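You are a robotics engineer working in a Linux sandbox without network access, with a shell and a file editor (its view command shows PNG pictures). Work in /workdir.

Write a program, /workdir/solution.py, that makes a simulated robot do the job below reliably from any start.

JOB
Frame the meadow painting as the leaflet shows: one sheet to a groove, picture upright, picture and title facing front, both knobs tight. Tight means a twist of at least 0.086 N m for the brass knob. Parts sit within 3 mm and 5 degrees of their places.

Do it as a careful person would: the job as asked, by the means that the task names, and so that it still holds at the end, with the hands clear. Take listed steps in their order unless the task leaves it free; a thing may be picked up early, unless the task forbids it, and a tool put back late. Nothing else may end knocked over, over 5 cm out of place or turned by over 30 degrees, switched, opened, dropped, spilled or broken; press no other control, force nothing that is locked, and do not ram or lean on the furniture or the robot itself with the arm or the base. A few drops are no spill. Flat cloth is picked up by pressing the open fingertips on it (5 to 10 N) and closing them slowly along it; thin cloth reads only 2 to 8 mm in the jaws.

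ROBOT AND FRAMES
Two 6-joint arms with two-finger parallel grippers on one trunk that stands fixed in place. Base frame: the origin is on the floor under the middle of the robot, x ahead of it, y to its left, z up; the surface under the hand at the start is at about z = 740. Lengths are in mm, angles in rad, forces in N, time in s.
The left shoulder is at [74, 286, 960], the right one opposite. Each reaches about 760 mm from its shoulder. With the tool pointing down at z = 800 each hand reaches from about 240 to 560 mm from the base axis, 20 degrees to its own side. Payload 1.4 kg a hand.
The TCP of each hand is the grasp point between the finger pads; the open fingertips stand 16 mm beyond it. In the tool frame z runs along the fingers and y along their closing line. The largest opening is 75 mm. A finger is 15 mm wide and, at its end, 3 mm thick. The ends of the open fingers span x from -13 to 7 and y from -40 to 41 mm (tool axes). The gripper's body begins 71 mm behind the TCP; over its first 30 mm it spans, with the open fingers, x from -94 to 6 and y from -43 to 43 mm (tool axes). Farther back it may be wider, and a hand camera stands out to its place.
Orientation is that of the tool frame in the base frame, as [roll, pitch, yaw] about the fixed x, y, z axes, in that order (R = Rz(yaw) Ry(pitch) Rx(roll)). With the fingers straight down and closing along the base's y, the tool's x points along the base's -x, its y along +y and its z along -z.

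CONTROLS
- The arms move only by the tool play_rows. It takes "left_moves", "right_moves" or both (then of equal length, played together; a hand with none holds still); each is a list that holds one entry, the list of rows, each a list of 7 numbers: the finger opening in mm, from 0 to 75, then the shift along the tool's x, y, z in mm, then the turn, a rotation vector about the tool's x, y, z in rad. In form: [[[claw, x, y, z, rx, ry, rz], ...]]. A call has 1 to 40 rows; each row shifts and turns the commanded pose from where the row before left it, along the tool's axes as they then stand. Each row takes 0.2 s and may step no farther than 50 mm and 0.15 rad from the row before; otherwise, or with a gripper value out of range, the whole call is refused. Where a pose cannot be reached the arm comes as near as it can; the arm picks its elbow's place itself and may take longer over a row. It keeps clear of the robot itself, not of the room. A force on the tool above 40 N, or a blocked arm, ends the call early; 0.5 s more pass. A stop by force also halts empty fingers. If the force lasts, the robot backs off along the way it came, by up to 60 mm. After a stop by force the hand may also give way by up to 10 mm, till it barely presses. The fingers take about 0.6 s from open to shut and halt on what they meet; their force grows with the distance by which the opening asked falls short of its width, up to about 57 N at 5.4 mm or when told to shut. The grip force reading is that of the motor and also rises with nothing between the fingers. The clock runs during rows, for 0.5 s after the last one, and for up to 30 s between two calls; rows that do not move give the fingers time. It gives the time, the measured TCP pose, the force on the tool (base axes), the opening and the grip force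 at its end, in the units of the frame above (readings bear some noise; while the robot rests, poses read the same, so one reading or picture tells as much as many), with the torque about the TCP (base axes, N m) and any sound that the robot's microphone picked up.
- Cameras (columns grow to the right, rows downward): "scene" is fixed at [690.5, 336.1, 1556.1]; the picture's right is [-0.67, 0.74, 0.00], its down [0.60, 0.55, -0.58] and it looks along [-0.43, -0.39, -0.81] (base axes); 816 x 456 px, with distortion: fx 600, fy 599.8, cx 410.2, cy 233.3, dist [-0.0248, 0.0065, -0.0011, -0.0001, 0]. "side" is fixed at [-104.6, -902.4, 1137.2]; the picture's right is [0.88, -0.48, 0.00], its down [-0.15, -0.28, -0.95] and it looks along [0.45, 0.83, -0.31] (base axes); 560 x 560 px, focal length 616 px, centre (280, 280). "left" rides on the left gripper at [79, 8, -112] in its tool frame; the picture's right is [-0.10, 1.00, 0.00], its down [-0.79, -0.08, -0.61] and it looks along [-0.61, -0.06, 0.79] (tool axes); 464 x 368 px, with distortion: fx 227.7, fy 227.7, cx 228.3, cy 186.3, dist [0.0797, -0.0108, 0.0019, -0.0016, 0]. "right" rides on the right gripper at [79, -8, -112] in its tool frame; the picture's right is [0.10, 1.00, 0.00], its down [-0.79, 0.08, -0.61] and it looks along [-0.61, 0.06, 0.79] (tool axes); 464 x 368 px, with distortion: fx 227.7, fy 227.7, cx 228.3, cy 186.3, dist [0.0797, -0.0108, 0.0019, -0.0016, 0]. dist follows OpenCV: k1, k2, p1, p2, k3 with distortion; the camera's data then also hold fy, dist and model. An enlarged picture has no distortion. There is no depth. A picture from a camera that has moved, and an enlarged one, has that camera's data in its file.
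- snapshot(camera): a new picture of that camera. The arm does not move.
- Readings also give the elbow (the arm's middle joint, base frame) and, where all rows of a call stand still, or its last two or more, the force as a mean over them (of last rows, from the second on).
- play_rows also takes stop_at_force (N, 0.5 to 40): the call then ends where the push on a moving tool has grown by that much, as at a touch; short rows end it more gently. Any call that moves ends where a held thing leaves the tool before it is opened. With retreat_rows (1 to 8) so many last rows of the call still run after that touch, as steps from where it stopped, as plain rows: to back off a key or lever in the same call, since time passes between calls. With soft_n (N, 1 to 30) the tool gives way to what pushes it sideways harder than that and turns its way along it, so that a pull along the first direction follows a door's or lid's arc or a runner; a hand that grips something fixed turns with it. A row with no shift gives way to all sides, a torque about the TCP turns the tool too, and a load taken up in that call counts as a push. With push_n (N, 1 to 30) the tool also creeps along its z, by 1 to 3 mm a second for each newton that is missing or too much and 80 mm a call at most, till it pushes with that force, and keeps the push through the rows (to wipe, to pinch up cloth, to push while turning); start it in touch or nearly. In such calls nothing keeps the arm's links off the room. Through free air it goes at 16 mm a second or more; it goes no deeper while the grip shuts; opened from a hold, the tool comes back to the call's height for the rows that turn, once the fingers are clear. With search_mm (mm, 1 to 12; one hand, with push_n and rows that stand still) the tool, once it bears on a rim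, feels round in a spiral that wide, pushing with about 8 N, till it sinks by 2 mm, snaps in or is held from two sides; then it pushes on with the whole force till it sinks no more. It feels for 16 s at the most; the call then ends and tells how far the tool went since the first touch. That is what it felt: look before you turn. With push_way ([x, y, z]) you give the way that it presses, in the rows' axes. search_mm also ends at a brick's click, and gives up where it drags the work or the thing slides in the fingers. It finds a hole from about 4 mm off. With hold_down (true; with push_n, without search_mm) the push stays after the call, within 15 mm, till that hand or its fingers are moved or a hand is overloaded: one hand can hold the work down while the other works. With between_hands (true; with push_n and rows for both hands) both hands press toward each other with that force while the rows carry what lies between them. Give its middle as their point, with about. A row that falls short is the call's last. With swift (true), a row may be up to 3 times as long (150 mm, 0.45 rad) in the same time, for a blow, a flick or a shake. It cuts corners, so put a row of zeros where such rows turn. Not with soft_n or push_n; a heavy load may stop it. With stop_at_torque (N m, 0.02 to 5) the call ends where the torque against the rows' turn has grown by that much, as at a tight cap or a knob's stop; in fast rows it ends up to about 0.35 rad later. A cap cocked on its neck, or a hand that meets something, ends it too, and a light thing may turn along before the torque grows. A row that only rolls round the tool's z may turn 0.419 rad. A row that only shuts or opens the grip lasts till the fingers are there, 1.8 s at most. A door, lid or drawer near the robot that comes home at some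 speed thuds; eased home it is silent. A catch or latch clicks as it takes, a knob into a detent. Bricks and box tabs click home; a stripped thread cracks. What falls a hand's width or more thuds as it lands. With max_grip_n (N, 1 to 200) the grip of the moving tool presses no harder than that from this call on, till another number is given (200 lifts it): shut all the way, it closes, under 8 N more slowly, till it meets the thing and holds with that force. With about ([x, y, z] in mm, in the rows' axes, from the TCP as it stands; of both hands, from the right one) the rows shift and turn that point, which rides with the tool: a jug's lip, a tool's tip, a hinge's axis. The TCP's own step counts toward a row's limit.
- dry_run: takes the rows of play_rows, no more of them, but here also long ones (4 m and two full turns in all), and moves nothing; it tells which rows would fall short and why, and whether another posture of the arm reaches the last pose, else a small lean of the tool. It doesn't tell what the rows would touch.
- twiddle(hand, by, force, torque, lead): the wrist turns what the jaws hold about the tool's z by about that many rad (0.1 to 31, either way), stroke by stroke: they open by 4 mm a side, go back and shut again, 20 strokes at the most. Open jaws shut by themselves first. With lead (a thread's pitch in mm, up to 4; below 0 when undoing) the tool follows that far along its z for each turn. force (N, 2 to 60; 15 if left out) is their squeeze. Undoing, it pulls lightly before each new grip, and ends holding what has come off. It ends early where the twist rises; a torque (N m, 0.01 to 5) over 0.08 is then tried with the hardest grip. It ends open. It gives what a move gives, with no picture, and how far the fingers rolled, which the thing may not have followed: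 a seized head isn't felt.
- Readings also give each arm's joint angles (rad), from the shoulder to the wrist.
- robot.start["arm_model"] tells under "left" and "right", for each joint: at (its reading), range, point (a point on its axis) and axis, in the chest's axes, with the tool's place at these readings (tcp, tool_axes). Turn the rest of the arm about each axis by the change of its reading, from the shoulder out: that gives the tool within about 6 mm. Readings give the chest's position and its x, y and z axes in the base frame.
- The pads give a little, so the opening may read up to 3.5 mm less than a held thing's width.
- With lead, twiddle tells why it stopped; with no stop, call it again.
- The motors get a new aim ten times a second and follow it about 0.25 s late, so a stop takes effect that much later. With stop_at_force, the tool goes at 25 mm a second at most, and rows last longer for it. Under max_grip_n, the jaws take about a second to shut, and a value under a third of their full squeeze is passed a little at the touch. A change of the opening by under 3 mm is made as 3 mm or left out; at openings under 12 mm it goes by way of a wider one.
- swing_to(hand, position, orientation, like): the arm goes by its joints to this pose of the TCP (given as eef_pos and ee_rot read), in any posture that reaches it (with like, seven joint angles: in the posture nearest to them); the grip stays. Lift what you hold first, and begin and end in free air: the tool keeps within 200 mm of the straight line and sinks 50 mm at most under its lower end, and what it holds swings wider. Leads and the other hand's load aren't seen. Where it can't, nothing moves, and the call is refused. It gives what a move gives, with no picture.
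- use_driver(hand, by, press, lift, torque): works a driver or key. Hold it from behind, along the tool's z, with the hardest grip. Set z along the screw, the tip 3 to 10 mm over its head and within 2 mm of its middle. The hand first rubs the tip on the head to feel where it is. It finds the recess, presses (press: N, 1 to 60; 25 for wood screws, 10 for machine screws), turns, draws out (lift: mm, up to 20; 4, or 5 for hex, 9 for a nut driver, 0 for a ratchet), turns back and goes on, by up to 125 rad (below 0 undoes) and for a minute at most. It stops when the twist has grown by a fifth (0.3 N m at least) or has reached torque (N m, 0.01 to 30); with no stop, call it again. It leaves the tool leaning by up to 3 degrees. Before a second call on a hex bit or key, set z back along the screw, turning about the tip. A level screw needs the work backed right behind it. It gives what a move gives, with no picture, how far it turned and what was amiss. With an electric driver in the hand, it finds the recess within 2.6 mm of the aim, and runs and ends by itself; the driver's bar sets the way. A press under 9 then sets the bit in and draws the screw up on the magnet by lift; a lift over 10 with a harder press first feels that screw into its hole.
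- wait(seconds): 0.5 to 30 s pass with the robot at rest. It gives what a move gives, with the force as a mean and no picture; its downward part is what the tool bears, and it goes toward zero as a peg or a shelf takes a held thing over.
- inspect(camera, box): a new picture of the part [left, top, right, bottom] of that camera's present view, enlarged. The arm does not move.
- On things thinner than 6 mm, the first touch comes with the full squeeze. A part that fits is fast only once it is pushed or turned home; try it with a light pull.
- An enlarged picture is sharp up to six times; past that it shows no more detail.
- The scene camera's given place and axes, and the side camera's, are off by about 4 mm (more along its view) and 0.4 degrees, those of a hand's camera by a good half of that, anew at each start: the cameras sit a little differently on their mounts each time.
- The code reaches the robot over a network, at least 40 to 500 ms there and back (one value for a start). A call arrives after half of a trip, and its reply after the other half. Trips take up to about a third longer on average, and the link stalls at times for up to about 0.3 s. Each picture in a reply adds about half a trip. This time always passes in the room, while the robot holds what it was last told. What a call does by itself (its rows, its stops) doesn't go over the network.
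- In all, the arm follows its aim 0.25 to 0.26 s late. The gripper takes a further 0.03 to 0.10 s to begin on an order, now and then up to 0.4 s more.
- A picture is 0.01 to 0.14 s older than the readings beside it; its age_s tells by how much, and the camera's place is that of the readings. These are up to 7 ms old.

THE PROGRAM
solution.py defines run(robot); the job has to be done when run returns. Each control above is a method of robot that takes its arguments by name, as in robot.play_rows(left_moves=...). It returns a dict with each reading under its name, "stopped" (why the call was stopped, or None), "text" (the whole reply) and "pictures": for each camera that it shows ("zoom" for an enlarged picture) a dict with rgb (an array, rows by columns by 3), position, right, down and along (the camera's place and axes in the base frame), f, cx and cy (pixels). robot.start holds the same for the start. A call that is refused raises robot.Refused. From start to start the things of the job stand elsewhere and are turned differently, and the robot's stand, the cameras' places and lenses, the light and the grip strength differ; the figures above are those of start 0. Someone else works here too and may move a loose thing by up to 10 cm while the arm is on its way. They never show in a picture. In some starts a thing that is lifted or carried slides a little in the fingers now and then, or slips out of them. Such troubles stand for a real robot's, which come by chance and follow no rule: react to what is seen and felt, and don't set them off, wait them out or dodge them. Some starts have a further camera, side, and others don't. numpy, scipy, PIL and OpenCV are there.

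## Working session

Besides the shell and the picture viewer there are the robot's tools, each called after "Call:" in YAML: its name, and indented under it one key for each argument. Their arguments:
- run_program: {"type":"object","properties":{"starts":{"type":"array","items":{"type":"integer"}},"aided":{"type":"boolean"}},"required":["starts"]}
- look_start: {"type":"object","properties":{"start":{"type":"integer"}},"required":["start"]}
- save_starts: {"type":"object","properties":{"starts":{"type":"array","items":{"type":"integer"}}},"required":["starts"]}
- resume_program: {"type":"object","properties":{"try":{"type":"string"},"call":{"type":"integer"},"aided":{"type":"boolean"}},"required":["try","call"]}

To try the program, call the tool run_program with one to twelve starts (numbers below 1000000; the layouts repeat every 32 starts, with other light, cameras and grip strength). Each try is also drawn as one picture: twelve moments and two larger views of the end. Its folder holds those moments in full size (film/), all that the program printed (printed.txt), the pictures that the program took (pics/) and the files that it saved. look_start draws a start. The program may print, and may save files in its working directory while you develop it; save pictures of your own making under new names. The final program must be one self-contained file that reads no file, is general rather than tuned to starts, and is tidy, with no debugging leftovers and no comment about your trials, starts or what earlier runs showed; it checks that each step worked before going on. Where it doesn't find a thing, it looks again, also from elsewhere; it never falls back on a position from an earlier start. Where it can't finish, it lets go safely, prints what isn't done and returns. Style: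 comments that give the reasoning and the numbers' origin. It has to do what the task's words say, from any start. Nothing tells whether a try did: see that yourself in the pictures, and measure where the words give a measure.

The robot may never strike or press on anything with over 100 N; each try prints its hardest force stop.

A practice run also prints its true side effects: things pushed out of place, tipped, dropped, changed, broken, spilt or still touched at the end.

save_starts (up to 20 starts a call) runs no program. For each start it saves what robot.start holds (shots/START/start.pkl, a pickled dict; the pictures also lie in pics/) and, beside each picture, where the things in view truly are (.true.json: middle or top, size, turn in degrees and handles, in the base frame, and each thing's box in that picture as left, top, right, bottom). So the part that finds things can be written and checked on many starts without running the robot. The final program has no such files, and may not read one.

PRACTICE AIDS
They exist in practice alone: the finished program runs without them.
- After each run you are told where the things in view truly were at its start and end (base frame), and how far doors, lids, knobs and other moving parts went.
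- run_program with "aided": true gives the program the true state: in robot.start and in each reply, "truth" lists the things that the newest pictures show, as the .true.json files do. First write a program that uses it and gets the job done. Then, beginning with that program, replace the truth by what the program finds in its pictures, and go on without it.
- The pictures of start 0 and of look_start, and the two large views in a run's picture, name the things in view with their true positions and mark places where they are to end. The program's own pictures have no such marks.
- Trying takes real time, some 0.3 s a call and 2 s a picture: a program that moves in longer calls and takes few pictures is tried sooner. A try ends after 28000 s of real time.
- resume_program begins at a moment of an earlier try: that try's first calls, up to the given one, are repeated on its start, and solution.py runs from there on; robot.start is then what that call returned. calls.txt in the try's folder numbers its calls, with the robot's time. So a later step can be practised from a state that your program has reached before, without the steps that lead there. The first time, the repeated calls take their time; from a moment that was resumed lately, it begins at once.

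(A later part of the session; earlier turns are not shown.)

View /workdir/m0.png

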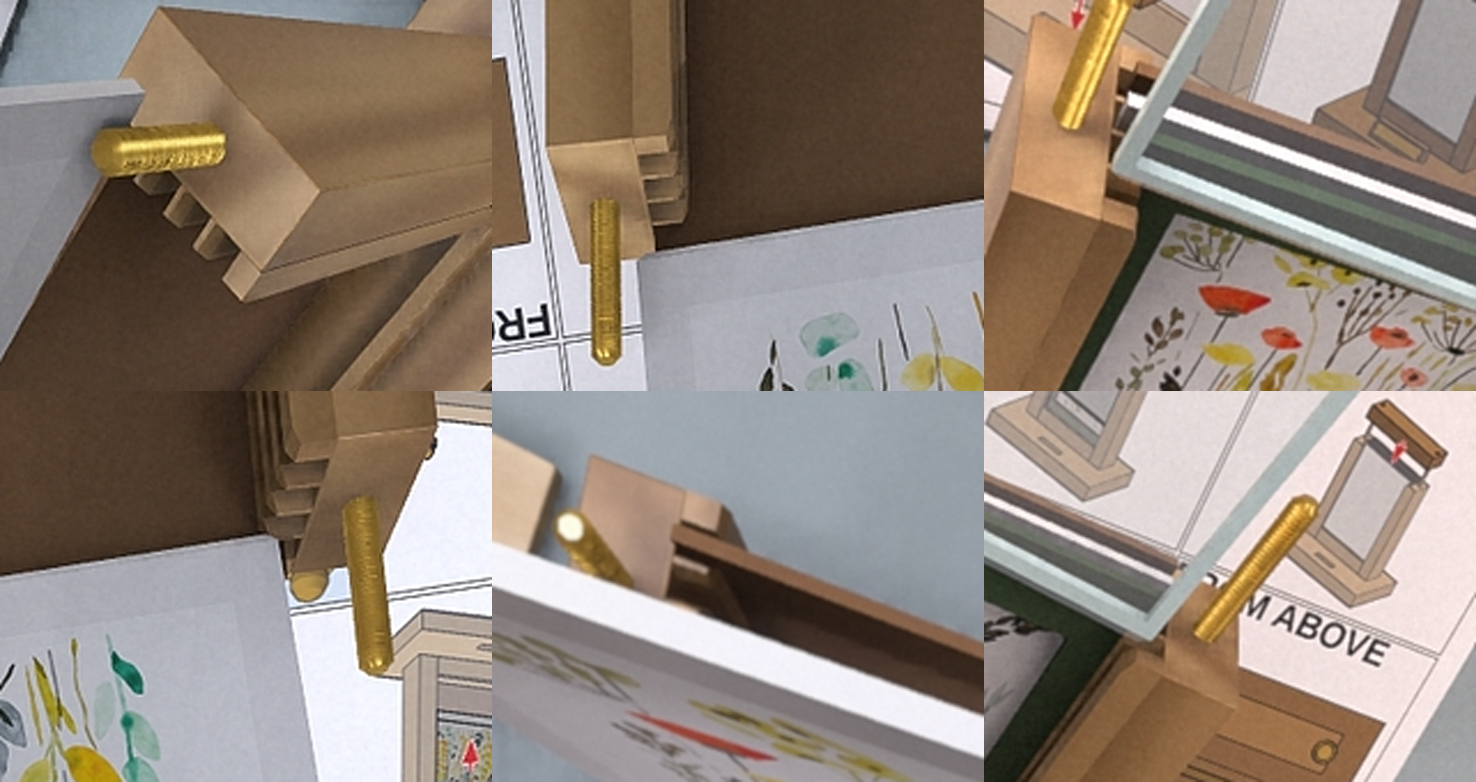

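```bash
cd /workdir; ls; wc -l dev/src/*.py dev/*.py
```

```text
__pycache__
dev
m0.png
m1.png
pics
runs
shots
solution.py
start0
   216 dev/src/a_geom.py
   132 dev/src/b_shapes.py
   250 dev/src/c_vision.py
    91 dev/src/c_wscan.py
   155 dev/src/d_kin.py
   133 dev/src/e_grasps.py
   319 dev/src/f_bench.py
   296 dev/src/g_worker.py
   170 dev/src/h_find.py
   450 dev/src/i_job.py
    10 dev/src/z_run.py
    76 dev/dv.py
   124 dev/hooks.py
   110 dev/lib0.py
    31 dev/logic.py
    18 dev/ml.py
    16 dev/mont.py
    39 dev/off.py
    54 dev/probe1.py
    17 dev/probe2.py
    20 dev/run1.py
    13 dev/run2.py
    12 dev/run3.py
    21 dev/smoke.py
     3 dev/sub.py
    18 dev/t1.py
     7 dev/t10.py
    25 dev/t11.py
    25 dev/t12.py
     8 dev/t13.py
    10 dev/t14.py
    14 dev/t15.py
    22 dev/t16.py
    12 dev/t17.py
    11 dev/t18.py
    22 dev/t19.py
    17 dev/t2.py
    13 dev/t20.py
     7 dev/t21.py
    12 dev/t22.py
    21 dev/t23.py
    11 dev/t24.py
    12 dev/t25.py
     7 dev/t26.py
    73 dev/t3.py
     8 dev/t4.py
    11 dev/t5.py
     7 dev/t6.py
    16 dev/t7.py
    31 dev/t8.py
    33 dev/t9.py
    27 dev/tiles.py
  3256 total
```

```bash
cd /workdir; cat dev/src/a_geom.py dev/src/b_shapes.py
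```

```text
import copy
import functools
import itertools

import cv2
import numpy as np
from scipy.optimize import least_squares
from scipy.sparse.csgraph import dijkstra
from scipy.spatial import ConvexHull, cKDTree
from scipy.spatial.distance import cdist
from scipy.spatial.transform import Rotation

DEG = np.pi / 180
X, Y, Z = np.eye(3)


# ---------------------------------------------------------------------------
# Rigid poses: 4 x 4 matrices or stacks of them, lengths in mm
# ---------------------------------------------------------------------------

def rot(vector):
    if np.ndim(vector) > 1:
        return Rotation.from_rotvec(vector).as_matrix()
    return cv2.Rodrigues(np.asarray(vector, float))[0]


def rotvec(matrix):
    return Rotation.from_matrix(matrix[..., :3, :3]).as_rotvec()


def frame(rotation=np.eye(3), position=(0, 0, 0)):
    pose = np.zeros(np.shape(rotation)[:-2] + (4, 4))
    pose[..., :3, :3], pose[..., :3, 3], pose[..., 3, 3] = rotation, position, 1
    return pose


def shift(x=0.0, y=0.0, z=0.0):
    return frame(position=(x, y, z))


def turn(axis, degrees):
    return frame(rot(np.asarray(axis) * degrees * DEG))


def inv(pose):
    back = np.swapaxes(pose[..., :3, :3], -1, -2)
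    return frame(back, -(back @ pose[..., :3, 3:])[..., 0])


def twist(six):
    return frame(rot(six[..., 3:]), six[..., :3])


def untwist(pose):
    return np.concatenate([pose[..., :3, 3], rotvec(pose)], axis=-1)


def rigid(pose):
    """The pose without the rounding errors that products with inverses would blow up."""
    return twist(untwist(pose))


def carry(pose, points):
    """The points as moved by the pose; by a stack of poses, one set of points for each."""
    offset = pose[:3, 3] if pose.ndim == 2 else pose[..., None, :3, 3]
    return np.asarray(points, float) @ np.swapaxes(pose[..., :3, :3], -1, -2) + offset


def unit(vector):
    return vector / np.linalg.norm(vector, axis=-1, keepdims=True)


def heading(pose):
    """Turn about the vertical in degrees."""
    return np.arctan2(pose[1, 0], pose[0, 0]) / DEG


def lean(pose):
    """Angle between the pose's z and the vertical in degrees."""
    return np.arccos(np.clip(pose[2, 2], -1, 1)) / DEG


def level(x, y, z, degrees=0.0):
    return shift(x, y, z) @ turn(Z, degrees)


def apart(a, b):
    """Distance (mm) and angle (degrees) between two poses."""
    six = untwist(inv(a) @ b)
    return np.linalg.norm(six[:3]), np.linalg.norm(six[3:]) / DEG


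def blend(a, b, part):
    """The pose that lies `part` of the straight way from a to b."""
    return frame(a[:3, :3] @ rot(part * rotvec(inv(a) @ b)), a[:3, 3] + part * (b[:3, 3] - a[:3, 3]))


def spread(mm, degrees):
    """Square root of a pose's covariance, from standard deviations along and about its own axes."""
    return np.diag(np.r_[np.broadcast_to(mm, 3), np.broadcast_to(degrees, 3) * DEG])


class Shape:
    """A body as the cameras see it (edges, round outlines) and as it blocks (convex solids)."""

    def __init__(self):
        self.edges, self.rods, self.balls, self.solids, self.corners = [], [], [], [], np.zeros((0, 3))

    def solid(self, points):
        hull = ConvexHull(points)
        self.solids.append(np.unique(hull.equations.round(6), axis=0))
        self.corners = np.r_[self.corners, np.asarray(points, float)[hull.vertices]]
        return self

    def join(self, other, pose):
        """Take in the straight edges and the solids of another body that has this pose."""
        self.edges += list(carry(pose, other.edges))
        self.solids += [planes @ inv(pose) for planes in other.solids]
        self.corners = np.r_[self.corners, carry(pose, other.corners)]
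        return self

    def line(self, *points):
        self.edges += [(a, b) for a, b in zip(points, points[1:])]
        return self

    def block(self, xs, ys, zs):
        return self.solid(list(itertools.product(xs, ys, zs)))

    def box(self, xs, ys, zs):
        for z in zs:
            self.rim(xs, ys, z)
        for x, y in itertools.product(xs, ys):
            self.line((x, y, zs[0]), (x, y, zs[1]))
        return self.block(xs, ys, zs)

    def rim(self, xs, ys, z):
        (a, b), (c, d) = xs, ys
        return self.line((a, c, z), (b, c, z), (b, d, z), (a, d, z), (a, c, z))

    def tenon(self, x, y, depth, chamfer=1.5):
        """A tenon of these half widths under the origin."""
        self.box((-x, x), (-y, y), (chamfer - depth, 0)).rim((chamfer - x, x - chamfer), (chamfer - y, y - chamfer), -depth)
        return self.solid([(a * (x - less), b * (y - less), chamfer - depth - less)
                           for a, b, less in itertools.product((-1, 1), (-1, 1), (0, chamfer))])

    def profile(self, outline, ys):
        """Edges of an outline in x and z that is drawn out along y."""
        for y in ys:
            self.line(*[(x, y, z) for x, z in outline + outline[:1]])
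        for x, z in outline:
            self.line((x, ys[0], z), (x, ys[1], z))
        return self

    def ring(self, x, y, z, radius, sides=16):
        # The chords straddle the circle, so that on average they lie on it.
        reach = radius * 1.5 / (0.5 + np.cos(np.pi / sides))
        angles = np.linspace(0, 2 * np.pi, sides + 1)
        return self.line(*[(x + reach * np.cos(a), y + reach * np.sin(a), z) for a in angles])

    def rod(self, x, y, zs, radius):
        self.rods.append((x, y, zs, radius))
        angles = np.arange(12) * np.pi / 6
        return self.solid([(x + radius * np.cos(a), y + radius * np.sin(a), z) for a in angles for z in zs])

    def ball(self, middle, radius):
        self.balls.append((np.array(middle, float), radius))
        ways = np.array([w for w in itertools.product((-1, 0, 1), repeat=3) if any(w)], float)
        return self.solid(middle + 0.97 * radius * unit(ways))

    def outline(self, eye):
        """All straight edges, and the outlines that the rods and balls have for an eye at that place."""
        edges = list(self.edges)
        for middle, radius in self.balls:
            across = np.linalg.svd([eye - middle])[2][1:]
            angles = np.linspace(0, 2 * np.pi, 17)
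            rim = middle + 1.01 * radius * np.c_[np.cos(angles), np.sin(angles)] @ across
            edges += zip(rim, rim[1:])
        for x, y, zs, radius in self.rods:
            to_eye = eye[:2] - (x, y)
            far = np.linalg.norm(to_eye)
            if far > 1.5 * radius:
                for side in (-1, 1):
                    a = np.arctan2(to_eye[1], to_eye[0]) + side * np.arccos(radius / far)
                    edges.append([(x + radius * np.cos(a), y + radius * np.sin(a), z) for z in zs])
        return np.array(edges, float).reshape(-1, 2, 3)

    def hides(self, points, eye, grow=-0.15):
        """Which of the points lie behind this body for the eye (all in the body's frame)."""
        hidden = np.zeros(len(points), bool)
        for planes in self.solids:
            outside = points @ planes[:, :3].T + planes[:, 3] - grow
            rate = (eye - points) @ planes[:, :3].T
            cut = -outside / np.where(np.abs(rate) < 1e-9, 1e-9, rate)
            enter = np.where(rate <= -1e-9, cut, 0).max(axis=1)
            leave = np.where(rate > -1e-9, cut, 1).min(axis=1)
            hidden |= (leave > np.maximum(enter, 0)) & (enter < 1)
        return hidden

    def gap(self, points):
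        """Distance of each point from this body (a lower bound; below 0 inside)."""
        beyond = points - np.clip(points, self.corners.min(axis=0), self.corners.max(axis=0))
        gap = np.sqrt(np.einsum("...k,...k->...", beyond, beyond))
        near = gap < 60
        faces = np.min([(p[:, :3] @ points[near].T + p[:, 3:]).max(axis=0) for p in self.solids], axis=0)
        gap[near] = np.where(gap[near] > 0, np.maximum(gap[near], faces), faces)
        return gap

    def beads(self, spacing=12):
        """Points on the corners and along the edges."""
        runs = [np.linspace(a, b, int(np.linalg.norm(np.subtract(a, b)) / spacing) + 2) for a, b in self.edges]
        points = np.concatenate([self.corners] + runs)
        return points[np.unique(np.round(points / 5), axis=0, return_index=True)[1]]


def span(middle, size):
    return middle - size / 2, middle + size / 2


# ---------------------------------------------------------------------------
# The kit, measured in enlarged pictures. All bodies have x toward the back of
# the frame, y to its left and z up.
# ---------------------------------------------------------------------------

TABLE_Z = 740.0
FOOT_Z, BOARD_Z, RACK_Z = 762.0, 761.0, 749.0  # top faces, which hold the origins of these three
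FRAME_X = 14.0  # plane of the frame on the foot
POST_Y = 64.0
POST_HEIGHT, STUD_HEIGHT = 157.0, 28.0
POST_TENON, RAIL_TENON, TITLE_TENON = 16.0, 10.0, 8.0
RAIL_LENGTH = 100.6
RAIL_FLOOR = 14.0  # the sheets stand on the floor of the bottom rail's channel
GROOVE_PITCH, GROOVE_WIDTH = 6.2, 3.1
SHEET_WIDTH, SHEET_HEIGHT = 112.0, 148.0
TOP_HEIGHT = 20.0
THREAD, PITCH = 4.6, 0.8  # a knob slides down its stud to this height; from there on it is screwed
SHEETS = ["backing board", "meadow painting", "window mount", "clear pane"]  # from the rear groove to the front one
POSTS, KNOBS = ["first upright", "second upright"], ["first knob", "second knob"]


def foot_shape():
    shape = Shape().box(span(0, 96), span(0, 190), (-20, 0))
    for side in (-1, 1):
        shape.rim(span(FRAME_X, 22.8), span(side * POST_Y, 12.8), 0)
    return shape.rim(span(FRAME_X, 10.8), span(0, 60.8), 0).rim(span(-29, 8.8), span(0, 40.8), 0)


def board_shape():
    shape = Shape().box(span(0, 190), span(0, 260), (-20.7, 0))
    return shape.rim(span(0, 8.8), span(85, 40.8), 0).rim(span(45, 10.8), span(-65, 60.8), 0)


def rack_shape():
    shape = Shape().box(span(0, 160), span(0, 280), (-8, 0))
    for x, y, side in itertools.product((-50, 52), (-70, 70), (-1, 1)):
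        shape.box(span(x + side * 5.5, 8), span(y, 80), (0, 22))
    return shape


def post_shape():
    """Origin on the shoulder above the tenon; the grooves face +y."""
    shape, top = Shape(), POST_HEIGHT
    shape.block((-16, 16), (-7, 7), (0, top)).tenon(11, 6, POST_TENON)
    shape.rod(0, 0, (top, top + STUD_HEIGHT - 1), 2.4).rim((-16, 16), (-7, 7), top)
    shape.line((-16, 13, 0), (-16, -7, 0), (16, -7, 0), (16, 13, 0))
    walls = [-16] + [k * GROOVE_PITCH + s * GROOVE_WIDTH / 2 for k in (-1.5, -0.5, 0.5, 1.5) for s in (-1, 1)] + [16]
    for a, b in zip(walls[::2], walls[1::2]):
        # The last 4 mm of each rib are bevelled as a lead-in for the sheets.
        shape.block((a, b), (7, 13), (0, top - 2)).line((a, 13, top - 4), (a, 13, 0), (b, 13, 0), (b, 13, top - 4))
    return shape.line((-16, -7, 0), (-16, -7, top)).line((16, -7, 0), (16, -7, top))


def rail_shape():
    """Origin on the shoulder above the tenon."""
    ys = span(0, RAIL_LENGTH)
    half = [(16, 0), (16, 20), (11.7, 20), (11.7, RAIL_FLOOR)]
    shape = Shape().profile(half + [(-x, z) for x, z in half[::-1]], ys).tenon(5, 30, RAIL_TENON)
    return shape.block((-16, 16), ys, (0, RAIL_FLOOR)).block((-16, -11.7), ys, (0, 20)).block((11.7, 16), ys, (0, 20))


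def top_shape():
    """Origin under the middle. The channel for the sheets is on the underside, out of sight."""
    shape = Shape().box(span(0, 32), span(0, 142), (0, TOP_HEIGHT))
    return shape.ring(0, -POST_Y, TOP_HEIGHT, 3.15, 8).ring(0, POST_Y, TOP_HEIGHT, 3.15, 8)


def title_shape():
    """Origin on the shoulder above the tenon; the plate is on the sloping face."""
    section, ys = [(-8, 0), (8, 0), (8, 16), (0, 16), (-8, 2)], span(0, 68)
    shape = Shape().profile(section, ys).solid([(x, y, z) for x, z in section for y in ys])
    low, high = (-7.5, 3.5), (-1.1, 14.8)
    shape.line(*[(x, y, z) for (x, z), y in ((low, -31), (low, 31), (high, 31), (high, -31), (low, -31))])
    return shape.tenon(4, 20, TITLE_TENON)


def knob_shape():
    """Origin under the middle: a knurled collar with a ball on it."""
    return Shape().rod(0, 0, (1.5, 10), 8.9).ring(0, 0, 10, 8.9).ball((0, 0, 15.3), 6.3)


def sheet_shape():
    """Origin under the middle of the lower edge."""
    return Shape().box((-1, 1), span(0, SHEET_WIDTH), (0, SHEET_HEIGHT))


def leaflet_shape():
    """Origin under the lower edge of its sheet, which leans back by 30 degrees on a stand with two ribs."""
    shape = Shape().line((0, -210, 1), (153, -210, 265), (153, 210, 265), (0, 210, 1)).rim((0, 193), (-210, 210), 1)
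    shape.solid([(x + back, y, z) for x, z in ((0, 0), (153, 265)) for y in (-210, 210) for back in (0, 2)])
    for rib in (-126, 126):
        shape.line((5, rib, 1), (183, rib, 1), (123, rib, 210))
        shape.solid([(x, y, z) for x, z in ((2, 0), (183, 0), (123, 210)) for y in span(rib, 2)])
    return shape


# The slab that the arms stand on, the mast behind them, and the table.
SURROUNDINGS = (Shape().block((-80, 166), span(0, 870), (795, 864)).block((-100, 30), span(0, 120), (860, 1800))
                .block((0, 2000), span(0, 3000), (TABLE_Z - 300, TABLE_Z)))

SHAPES = {"leaflet": leaflet_shape(), "foot": foot_shape(), "board": board_shape(), "rack": rack_shape(),
          "bottom rail": rail_shape(), "top rail": top_shape(), "title block": title_shape(),
          **dict.fromkeys(POSTS, post_shape()), **dict.fromkeys(KNOBS, knob_shape()),
          **dict.fromkeys(SHEETS, sheet_shape())}

FAINT = ["board", "rack", *SHEETS, *KNOBS]  # pale, clear or shiny: a good part of their edges may not show

# Where the board and the rack keep their parts.
STORED = {POSTS[0]: ("board", shift(62, 85)), POSTS[1]: ("board", shift(62, 15)),
          KNOBS[0]: ("board", shift(-62, 105)), KNOBS[1]: ("board", shift(-62, 60)),
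          "top rail": ("board", shift(-58, -45)),
          **{name: ("rack", shift(x, y)) for name, (x, y) in zip(SHEETS, [(52, -70), (52, 70), (-50, -70), (-50, 70)])}}
# The board has slots for these two as well, but they mostly lie about.
SLOTS = {"bottom rail": ("board", shift(45, -65)), "title block": ("board", shift(0, 85))}


# A finger is a wedge with a straight edge at x = 6. Its sections: z, the x of the slanting edge, thickness.
FINGER = np.array([(16, -6, 3), (-8, -26, 6), (-26, -44, 10), (-42, -66, 16), (-56, -95, 21), (-71, -95, 21)], float)


@functools.lru_cache(maxsize=None)
def hand_shape(opening):
    """The hand without its camera, in the tool's frame; measured in side views."""
    shape = Shape()
    for side in (-1, 1):
        for pair in zip(FINGER, FINGER[1:]):
            shape.solid([(x, side * (opening / 2 + y), z) for z, far, thick in pair
                         for x, y in ((6, 0), (6, thick), (far, 0), (far, min(thick, 3 + thick / 3)))])
    shape.block((-95, 6), (-42, 42), (-93, -64)).block((-96, -73), (-14, 14), (-110, -93))
    return shape.rod(-44, 0, (-198, -93), 30)
```

```bash
cd /workdir; cat dev/src/c_vision.py
```

```text
# ---------------------------------------------------------------------------
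# Seeing: the edges of the shapes are fitted to the edges in the pictures
# ---------------------------------------------------------------------------

def camera_pose(data):
    axes = np.c_[data["right"], data["down"], data["along"]]
    return frame(Rotation.from_matrix(axes).as_matrix(), data["position"])


class Picture:
    """One picture, freed of distortion, with its edges sorted by direction."""

    BINS = 12

    def __init__(self, data):
        rgb = np.ascontiguousarray(data["rgb"])
        # OpenCV counts from the middle of the first pixel, the cameras from its corner.
        self.f, self.middle = data["f"], np.array([data["cx"], data["cy"]]) - 0.5
        if "dist" in data:
            def matrix(fy):
                return np.array([[self.f, 0, self.middle[0]], [0, fy, self.middle[1]], [0, 0, 1]])
            maps = cv2.initUndistortRectifyMap(matrix(data["fy"]), np.asarray(data["dist"], float), None,
                                               matrix(self.f), rgb.shape[1::-1], cv2.CV_32FC1)
            rgb = cv2.remap(rgb, *maps, cv2.INTER_CUBIC, borderMode=cv2.BORDER_REPLICATE)
        self.rgb, self.size, self.pose = rgb, np.array(rgb.shape[1::-1]), camera_pose(data)
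        # The root of the brightness gives edges in the shade the same weight as those in the light.
        self.tone = cv2.GaussianBlur(np.sqrt(rgb.astype(np.float32) * 255), (0, 0), 0.8)
        self.explained = np.zeros(rgb.shape[:2], np.uint8)  # where edges do not count in a search
        self._distances = None

    def pixels(self, points):
        return self.middle + self.f * points[..., :2] / np.maximum(points[..., 2:], 1.0)

    def rays(self, pixels):
        flat = (np.asarray(pixels, float) - self.middle) / self.f
        return np.concatenate([flat, np.ones_like(flat[..., :1])], axis=-1)

    def shows(self, pixels, border=3):
        return np.all((pixels >= border) & (pixels <= self.size - 1 - border), axis=-1)

    def sample(self, image, pixels):
        pixels = pixels.astype(np.float32)
        return cv2.remap(image, pixels[..., 0], pixels[..., 1], cv2.INTER_LINEAR, borderMode=cv2.BORDER_REPLICATE)

    def distances(self):
        """For each direction of the normal, every pixel's distance from the next such edge."""
        if self._distances is None:
            smooth = cv2.GaussianBlur(self.tone, (0, 0), 0.7)
            gx, gy = (cv2.Sobel(smooth, cv2.CV_32F, *d) for d in ((1, 0), (0, 1)))
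            xx, yy, xy = (gx * gx).sum(2), (gy * gy).sum(2), (gx * gy).sum(2)
            angle = 0.5 * np.arctan2(2 * xy, xx - yy)
            strength = np.sqrt(xx + yy) / 8
            floor = max(EDGE_FLOOR, 2.5 * float(np.median(strength)))
            dx, dy = ((strength * f(angle) * 50).astype(np.int16) for f in (np.cos, np.sin))
            found = cv2.Canny(dx, dy, floor * 50, floor * 100, L2gradient=True) > 255 * self.explained
            maps = []
            for k in range(self.BINS):
                alike = np.cos(2 * (angle - k * np.pi / self.BINS)) > np.cos(2 * 16 * DEG)
                far = cv2.distanceTransform((~(found & alike)).astype(np.uint8), cv2.DIST_L2, 3)
                maps.append(np.pad(np.minimum(far, 255), 1, constant_values=255))
            self._distances = np.array(maps, np.float32)
        return self._distances


EDGE_FLOOR = 1.6  # tone per pixel; the wood's grain stays under it
EDGE_TRUST = 0.5  # weight of an edge point; neighbours share their errors, so it counts as 1.4 pixels of noise


def place(poses, chain):
    """A chain is a list of poses and names of poses, each given in the frame of the one before."""
    pose = np.eye(4)
    for link in chain:
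        pose = pose @ (poses[link] if isinstance(link, str) else link)
    return pose


class View:
    """A picture, the chain of its camera, the bodies to fit (name: shape, chain) and those that only hide."""

    def __init__(self, picture, camera, bodies, screens=()):
        self.picture, self.camera, self.bodies, self.screens = picture, camera, bodies, list(screens)

    def trace(self, poses, spacing):
        """Pick points on all edges that this view should show."""
        picture, camera = self.picture, place(poses, self.camera)
        blockers = [(shape, inv(place(poses, chain)) @ camera, grow)
                    for group, grow in ((self.bodies.values(), -0.15), (self.screens, 0.6)) for shape, chain in group]
        self.points, names, normals = {}, [], []
        for name, (shape, chain) in self.bodies.items():
            to_camera = inv(camera) @ place(poses, chain)
            edges = shape.outline(inv(to_camera)[:3, 3])
            ends = carry(to_camera, edges)
            ahead = ends[..., 2].min(axis=1) > 15
            edges, depths, way = edges[ahead], ends[ahead, :, 2:], np.diff(picture.pixels(ends[ahead]), axis=1)[:, 0]
            length = np.linalg.norm(way, axis=1)
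            counts = np.where(length < 1.5, 0, np.clip(np.round(length / spacing), 1, 400)).astype(int)
            index = np.repeat(np.arange(len(edges)), counts)
            part = np.concatenate([(np.arange(n) + 0.5) / max(n, 1) for n in counts] + [[]])[:, None]
            # Spaced evenly in the picture, not along the edge.
            part = part * depths[index, 0] / (part * depths[index, 0] + (1 - part) * depths[index, 1])
            points = edges[index, 0] * (1 - part) + edges[index, 1] * part
            inside = picture.shows(picture.pixels(carry(to_camera, points)))
            points, index = points[inside], index[inside]
            seen, clear = carry(to_camera, points), np.ones(len(points), bool)
            for blocker, to_body, grow in blockers:
                clear[clear] = ~blocker.hides(carry(to_body, seen[clear]), to_body[:3, 3], grow)
            self.points[name] = points[clear]
            names += [name] * int(clear.sum())
            normals.append(unit(way[index[clear]])[:, ::-1] * (1, -1))
        self.names, self.normals = np.array(names), np.concatenate(normals)

    def project(self, poses):
        to_camera = inv(place(poses, self.camera))
        return self.picture.pixels(np.concatenate(
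            [carry(to_camera @ place(poses, chain), self.points[name]) for name, (_, chain) in self.bodies.items()]))

    def match(self, pixels, reach):
        """Offset along the normal from each point to the most fitting edge, and that edge's weight."""
        if not len(pixels):
            return np.zeros(0), np.zeros(0)
        steps = np.arange(-2 * reach - 2, 2 * reach + 2.1, 0.5)
        across = pixels[:, None] + steps[:, None] * self.normals[:, None]
        along = self.normals[:, None, ::-1] * (1, -1)
        tone = np.mean([self.picture.sample(self.picture.tone, across + t * along) for t in (-2, -1, 0, 1, 2)], axis=0)
        slope = np.linalg.norm(tone[:, 2:] - tone[:, :-2], axis=2)
        before, at, after = slope[:, :-2], slope[:, 1:-1], slope[:, 2:]
        steps = steps[2:-2]
        worth = at ** 2 / (at ** 2 + (2 * EDGE_FLOOR) ** 2)
        score = np.where((at >= before) & (at > after), worth * at ** 0.25, 0) * np.exp(-0.5 * (steps / reach) ** 2)
        row, best = np.arange(len(pixels)), score.argmax(axis=1)
        bend = np.minimum(before - 2 * at + after, -1e-6)[row, best]
        offset = steps[best] + 0.5 * np.clip(0.5 * (before - after)[row, best] / bend, -1, 1)
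        return offset, np.where(score[row, best] > 0, worth[row, best], 0)


class Fit:
    """Finds the free poses at which the views' bodies lie on the pictures' edges.

    `free` gives for each such pose the square root of its covariance, so that
    the unknowns z count in standard deviations and |z|^2 is their prior.
    """

    def __init__(self, poses, free, views):
        self.prior, self.views = poses, views
        self.free = {name: root[:, np.abs(root).any(axis=0)] for name, root in free.items()}
        ends = np.cumsum([0] + [root.shape[1] for root in self.free.values()])
        self.slots = {name: slice(a, b) for name, a, b in zip(self.free, ends, ends[1:])}
        self.z = np.zeros(ends[-1])
        self.covariance = np.eye(ends[-1])
        self.count, self.total, self.support = {}, {}, {}  # edge points of each body: found, sought, their ratio

    def poses(self, z=None):
        z = self.z if z is None else z
        return {**self.prior, **{name: self.prior[name] @ twist(root @ z[self.slots[name]])
                                 for name, root in self.free.items()}}

    def __getitem__(self, name):
        return self.poses()[name]

    def linearise(self, views, spacing):
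        """For each view, the pixels of its edge points and their derivatives by z."""
        poses = self.poses()
        nudged = [self.poses(self.z + 1e-3 * step) for step in np.eye(len(self.z))]
        found = []
        for view in views:
            view.trace(poses, spacing)
            pixels = view.project(poses)
            found.append((pixels, np.stack([(view.project(p) - pixels) / 1e-3 for p in nudged], axis=2)))
        return found

    def search(self, view, samples=3000):
        """Anneal a swarm of guesses, from the doubt that is left down to about two pixels in this view."""
        random, ((pixels, rates),) = np.random.default_rng(0), self.linearise([view], 5)
        if len(pixels) < 6:
            return
        # A small body gets as many votes as a large one.
        _, body, counts = np.unique(view.names, return_inverse=True, return_counts=True)
        pick = random.random(len(pixels)) < 260 / len(counts) / counts[body]
        root, normals = np.linalg.cholesky(self.covariance), view.normals[pick]
        pixels, rates = pixels[pick], rates[pick] @ root
        bins = np.round(np.arctan2(normals[:, 1], normals[:, 0]) / np.pi * Picture.BINS).astype(int) % Picture.BINS
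        _, sizes, modes = np.linalg.svd(rates.reshape(-1, len(self.z)) / np.sqrt(len(rates)), full_matrices=False)

        def scores(swarm, width):
            u, v = (np.clip(pixels[:, k] + 1.5 + swarm @ rates[:, k].T, 0, view.picture.size[k] + 1).astype(int) for k in (0, 1))
            far = view.picture.distances()[bins, v, u]
            # A point that has left the picture speaks neither for nor against the guess.
            return np.where(far == 255, 0.2, 1 / (1 + (far / width) ** 2)).mean(axis=1) - 0.004 * (swarm ** 2).sum(axis=1)

        swarm = 1.2 * random.standard_normal((3 * samples, len(self.z))) * (np.arange(3 * samples) > 0)[:, None]
        width = max(2.0, sizes[0] / 7)
        for left in range(int(np.log(width / 1.5) / np.log(1.45)) + 2, -1, -1):
            ranked = swarm[np.argsort(-scores(swarm, width))]
            # Guesses that are nearly alike count once, so that rival solutions stay alive.
            cells = np.round(ranked[:samples // 2] @ modes.T * sizes / (2 * width))
            best = ranked[np.sort(np.unique(cells, axis=0, return_index=True)[1])[:8 + 8 * left]]
            stride = np.minimum(0.6, width / np.maximum(sizes, 1e-6))
            noise = random.standard_normal((samples, len(sizes))) * stride * random.uniform(0.2, 1.2, (samples, 1))
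            swarm = np.r_[best, best[random.integers(len(best), size=samples)] + noise @ modes]
            width = max(1.5, width / 1.45)
        self.z = self.z + root @ best[0]

    def refine(self, views, reaches=(3, 2, 1.5, 1.2)):
        """Robust Gauss-Newton steps on the distances from the points to the nearest edges."""
        for reach in reaches:
            found = self.linearise(views, 6)
            rate = np.concatenate([np.einsum("nk,nkd->nd", v.normals, r) for v, (_, r) in zip(views, found)])
            offset, worth = np.concatenate([v.match(p, reach) for v, (p, _) in zip(views, found)], axis=1)
            step = np.zeros(len(self.z))
            for _ in range(6):
                weight = EDGE_TRUST * worth / (1 + ((offset - rate @ step) / (0.5 * reach)) ** 2) ** 2
                information = np.eye(len(step)) + rate.T @ (rate * weight[:, None])
                step = np.linalg.solve(information, rate.T @ (weight * offset) - self.z)
            self.z = self.z + step
        self.covariance = np.linalg.inv(information)
        names = np.concatenate([view.names for view in views])
        met = (np.abs(offset - rate @ step) < 1.0) & (worth > 0.3)
        self.count = {name: int(met[names == name].sum()) for view in views for name in view.bodies}
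        self.total = {name: int((names == name).sum()) for name in self.count}
        self.support = {name: count / max(1, self.total[name]) for name, count in self.count.items()}
        return self

    def solve(self):
        """Take in the views one after the other, and keep the order that does best."""
        trials = []
        for views in itertools.permutations(self.views):
            trials.append(copy.copy(self))
            for k, view in enumerate(views):
                trials[-1].search(view)
                trials[-1].refine(views[:k + 1])
        return max(trials, key=Fit.score)

    def score(self):
        """Each body earns up to 60 for the share of its edges that were found."""
        return sum(share * min(self.count[name], 60) for name, share in self.support.items()) - 0.1 * self.z @ self.z

    def sees(self, name):
        """Whether a body is there. On floor boards, up to six in ten of a small one's points find some edge by chance."""
        return self.count[name] >= 15 and self.support[name] > (0.55 if name in FAINT else 0.7)

    def misses(self, name):
        """Whether a body should show and does not."""
        return self.total[name] >= 15 and self.support[name] < 0.45

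    def root(self, name):
        """Square root of the covariance that is left for a free pose."""
        slot = self.slots[name]
        return self.free[name] @ np.linalg.cholesky(self.covariance[slot, slot])
```

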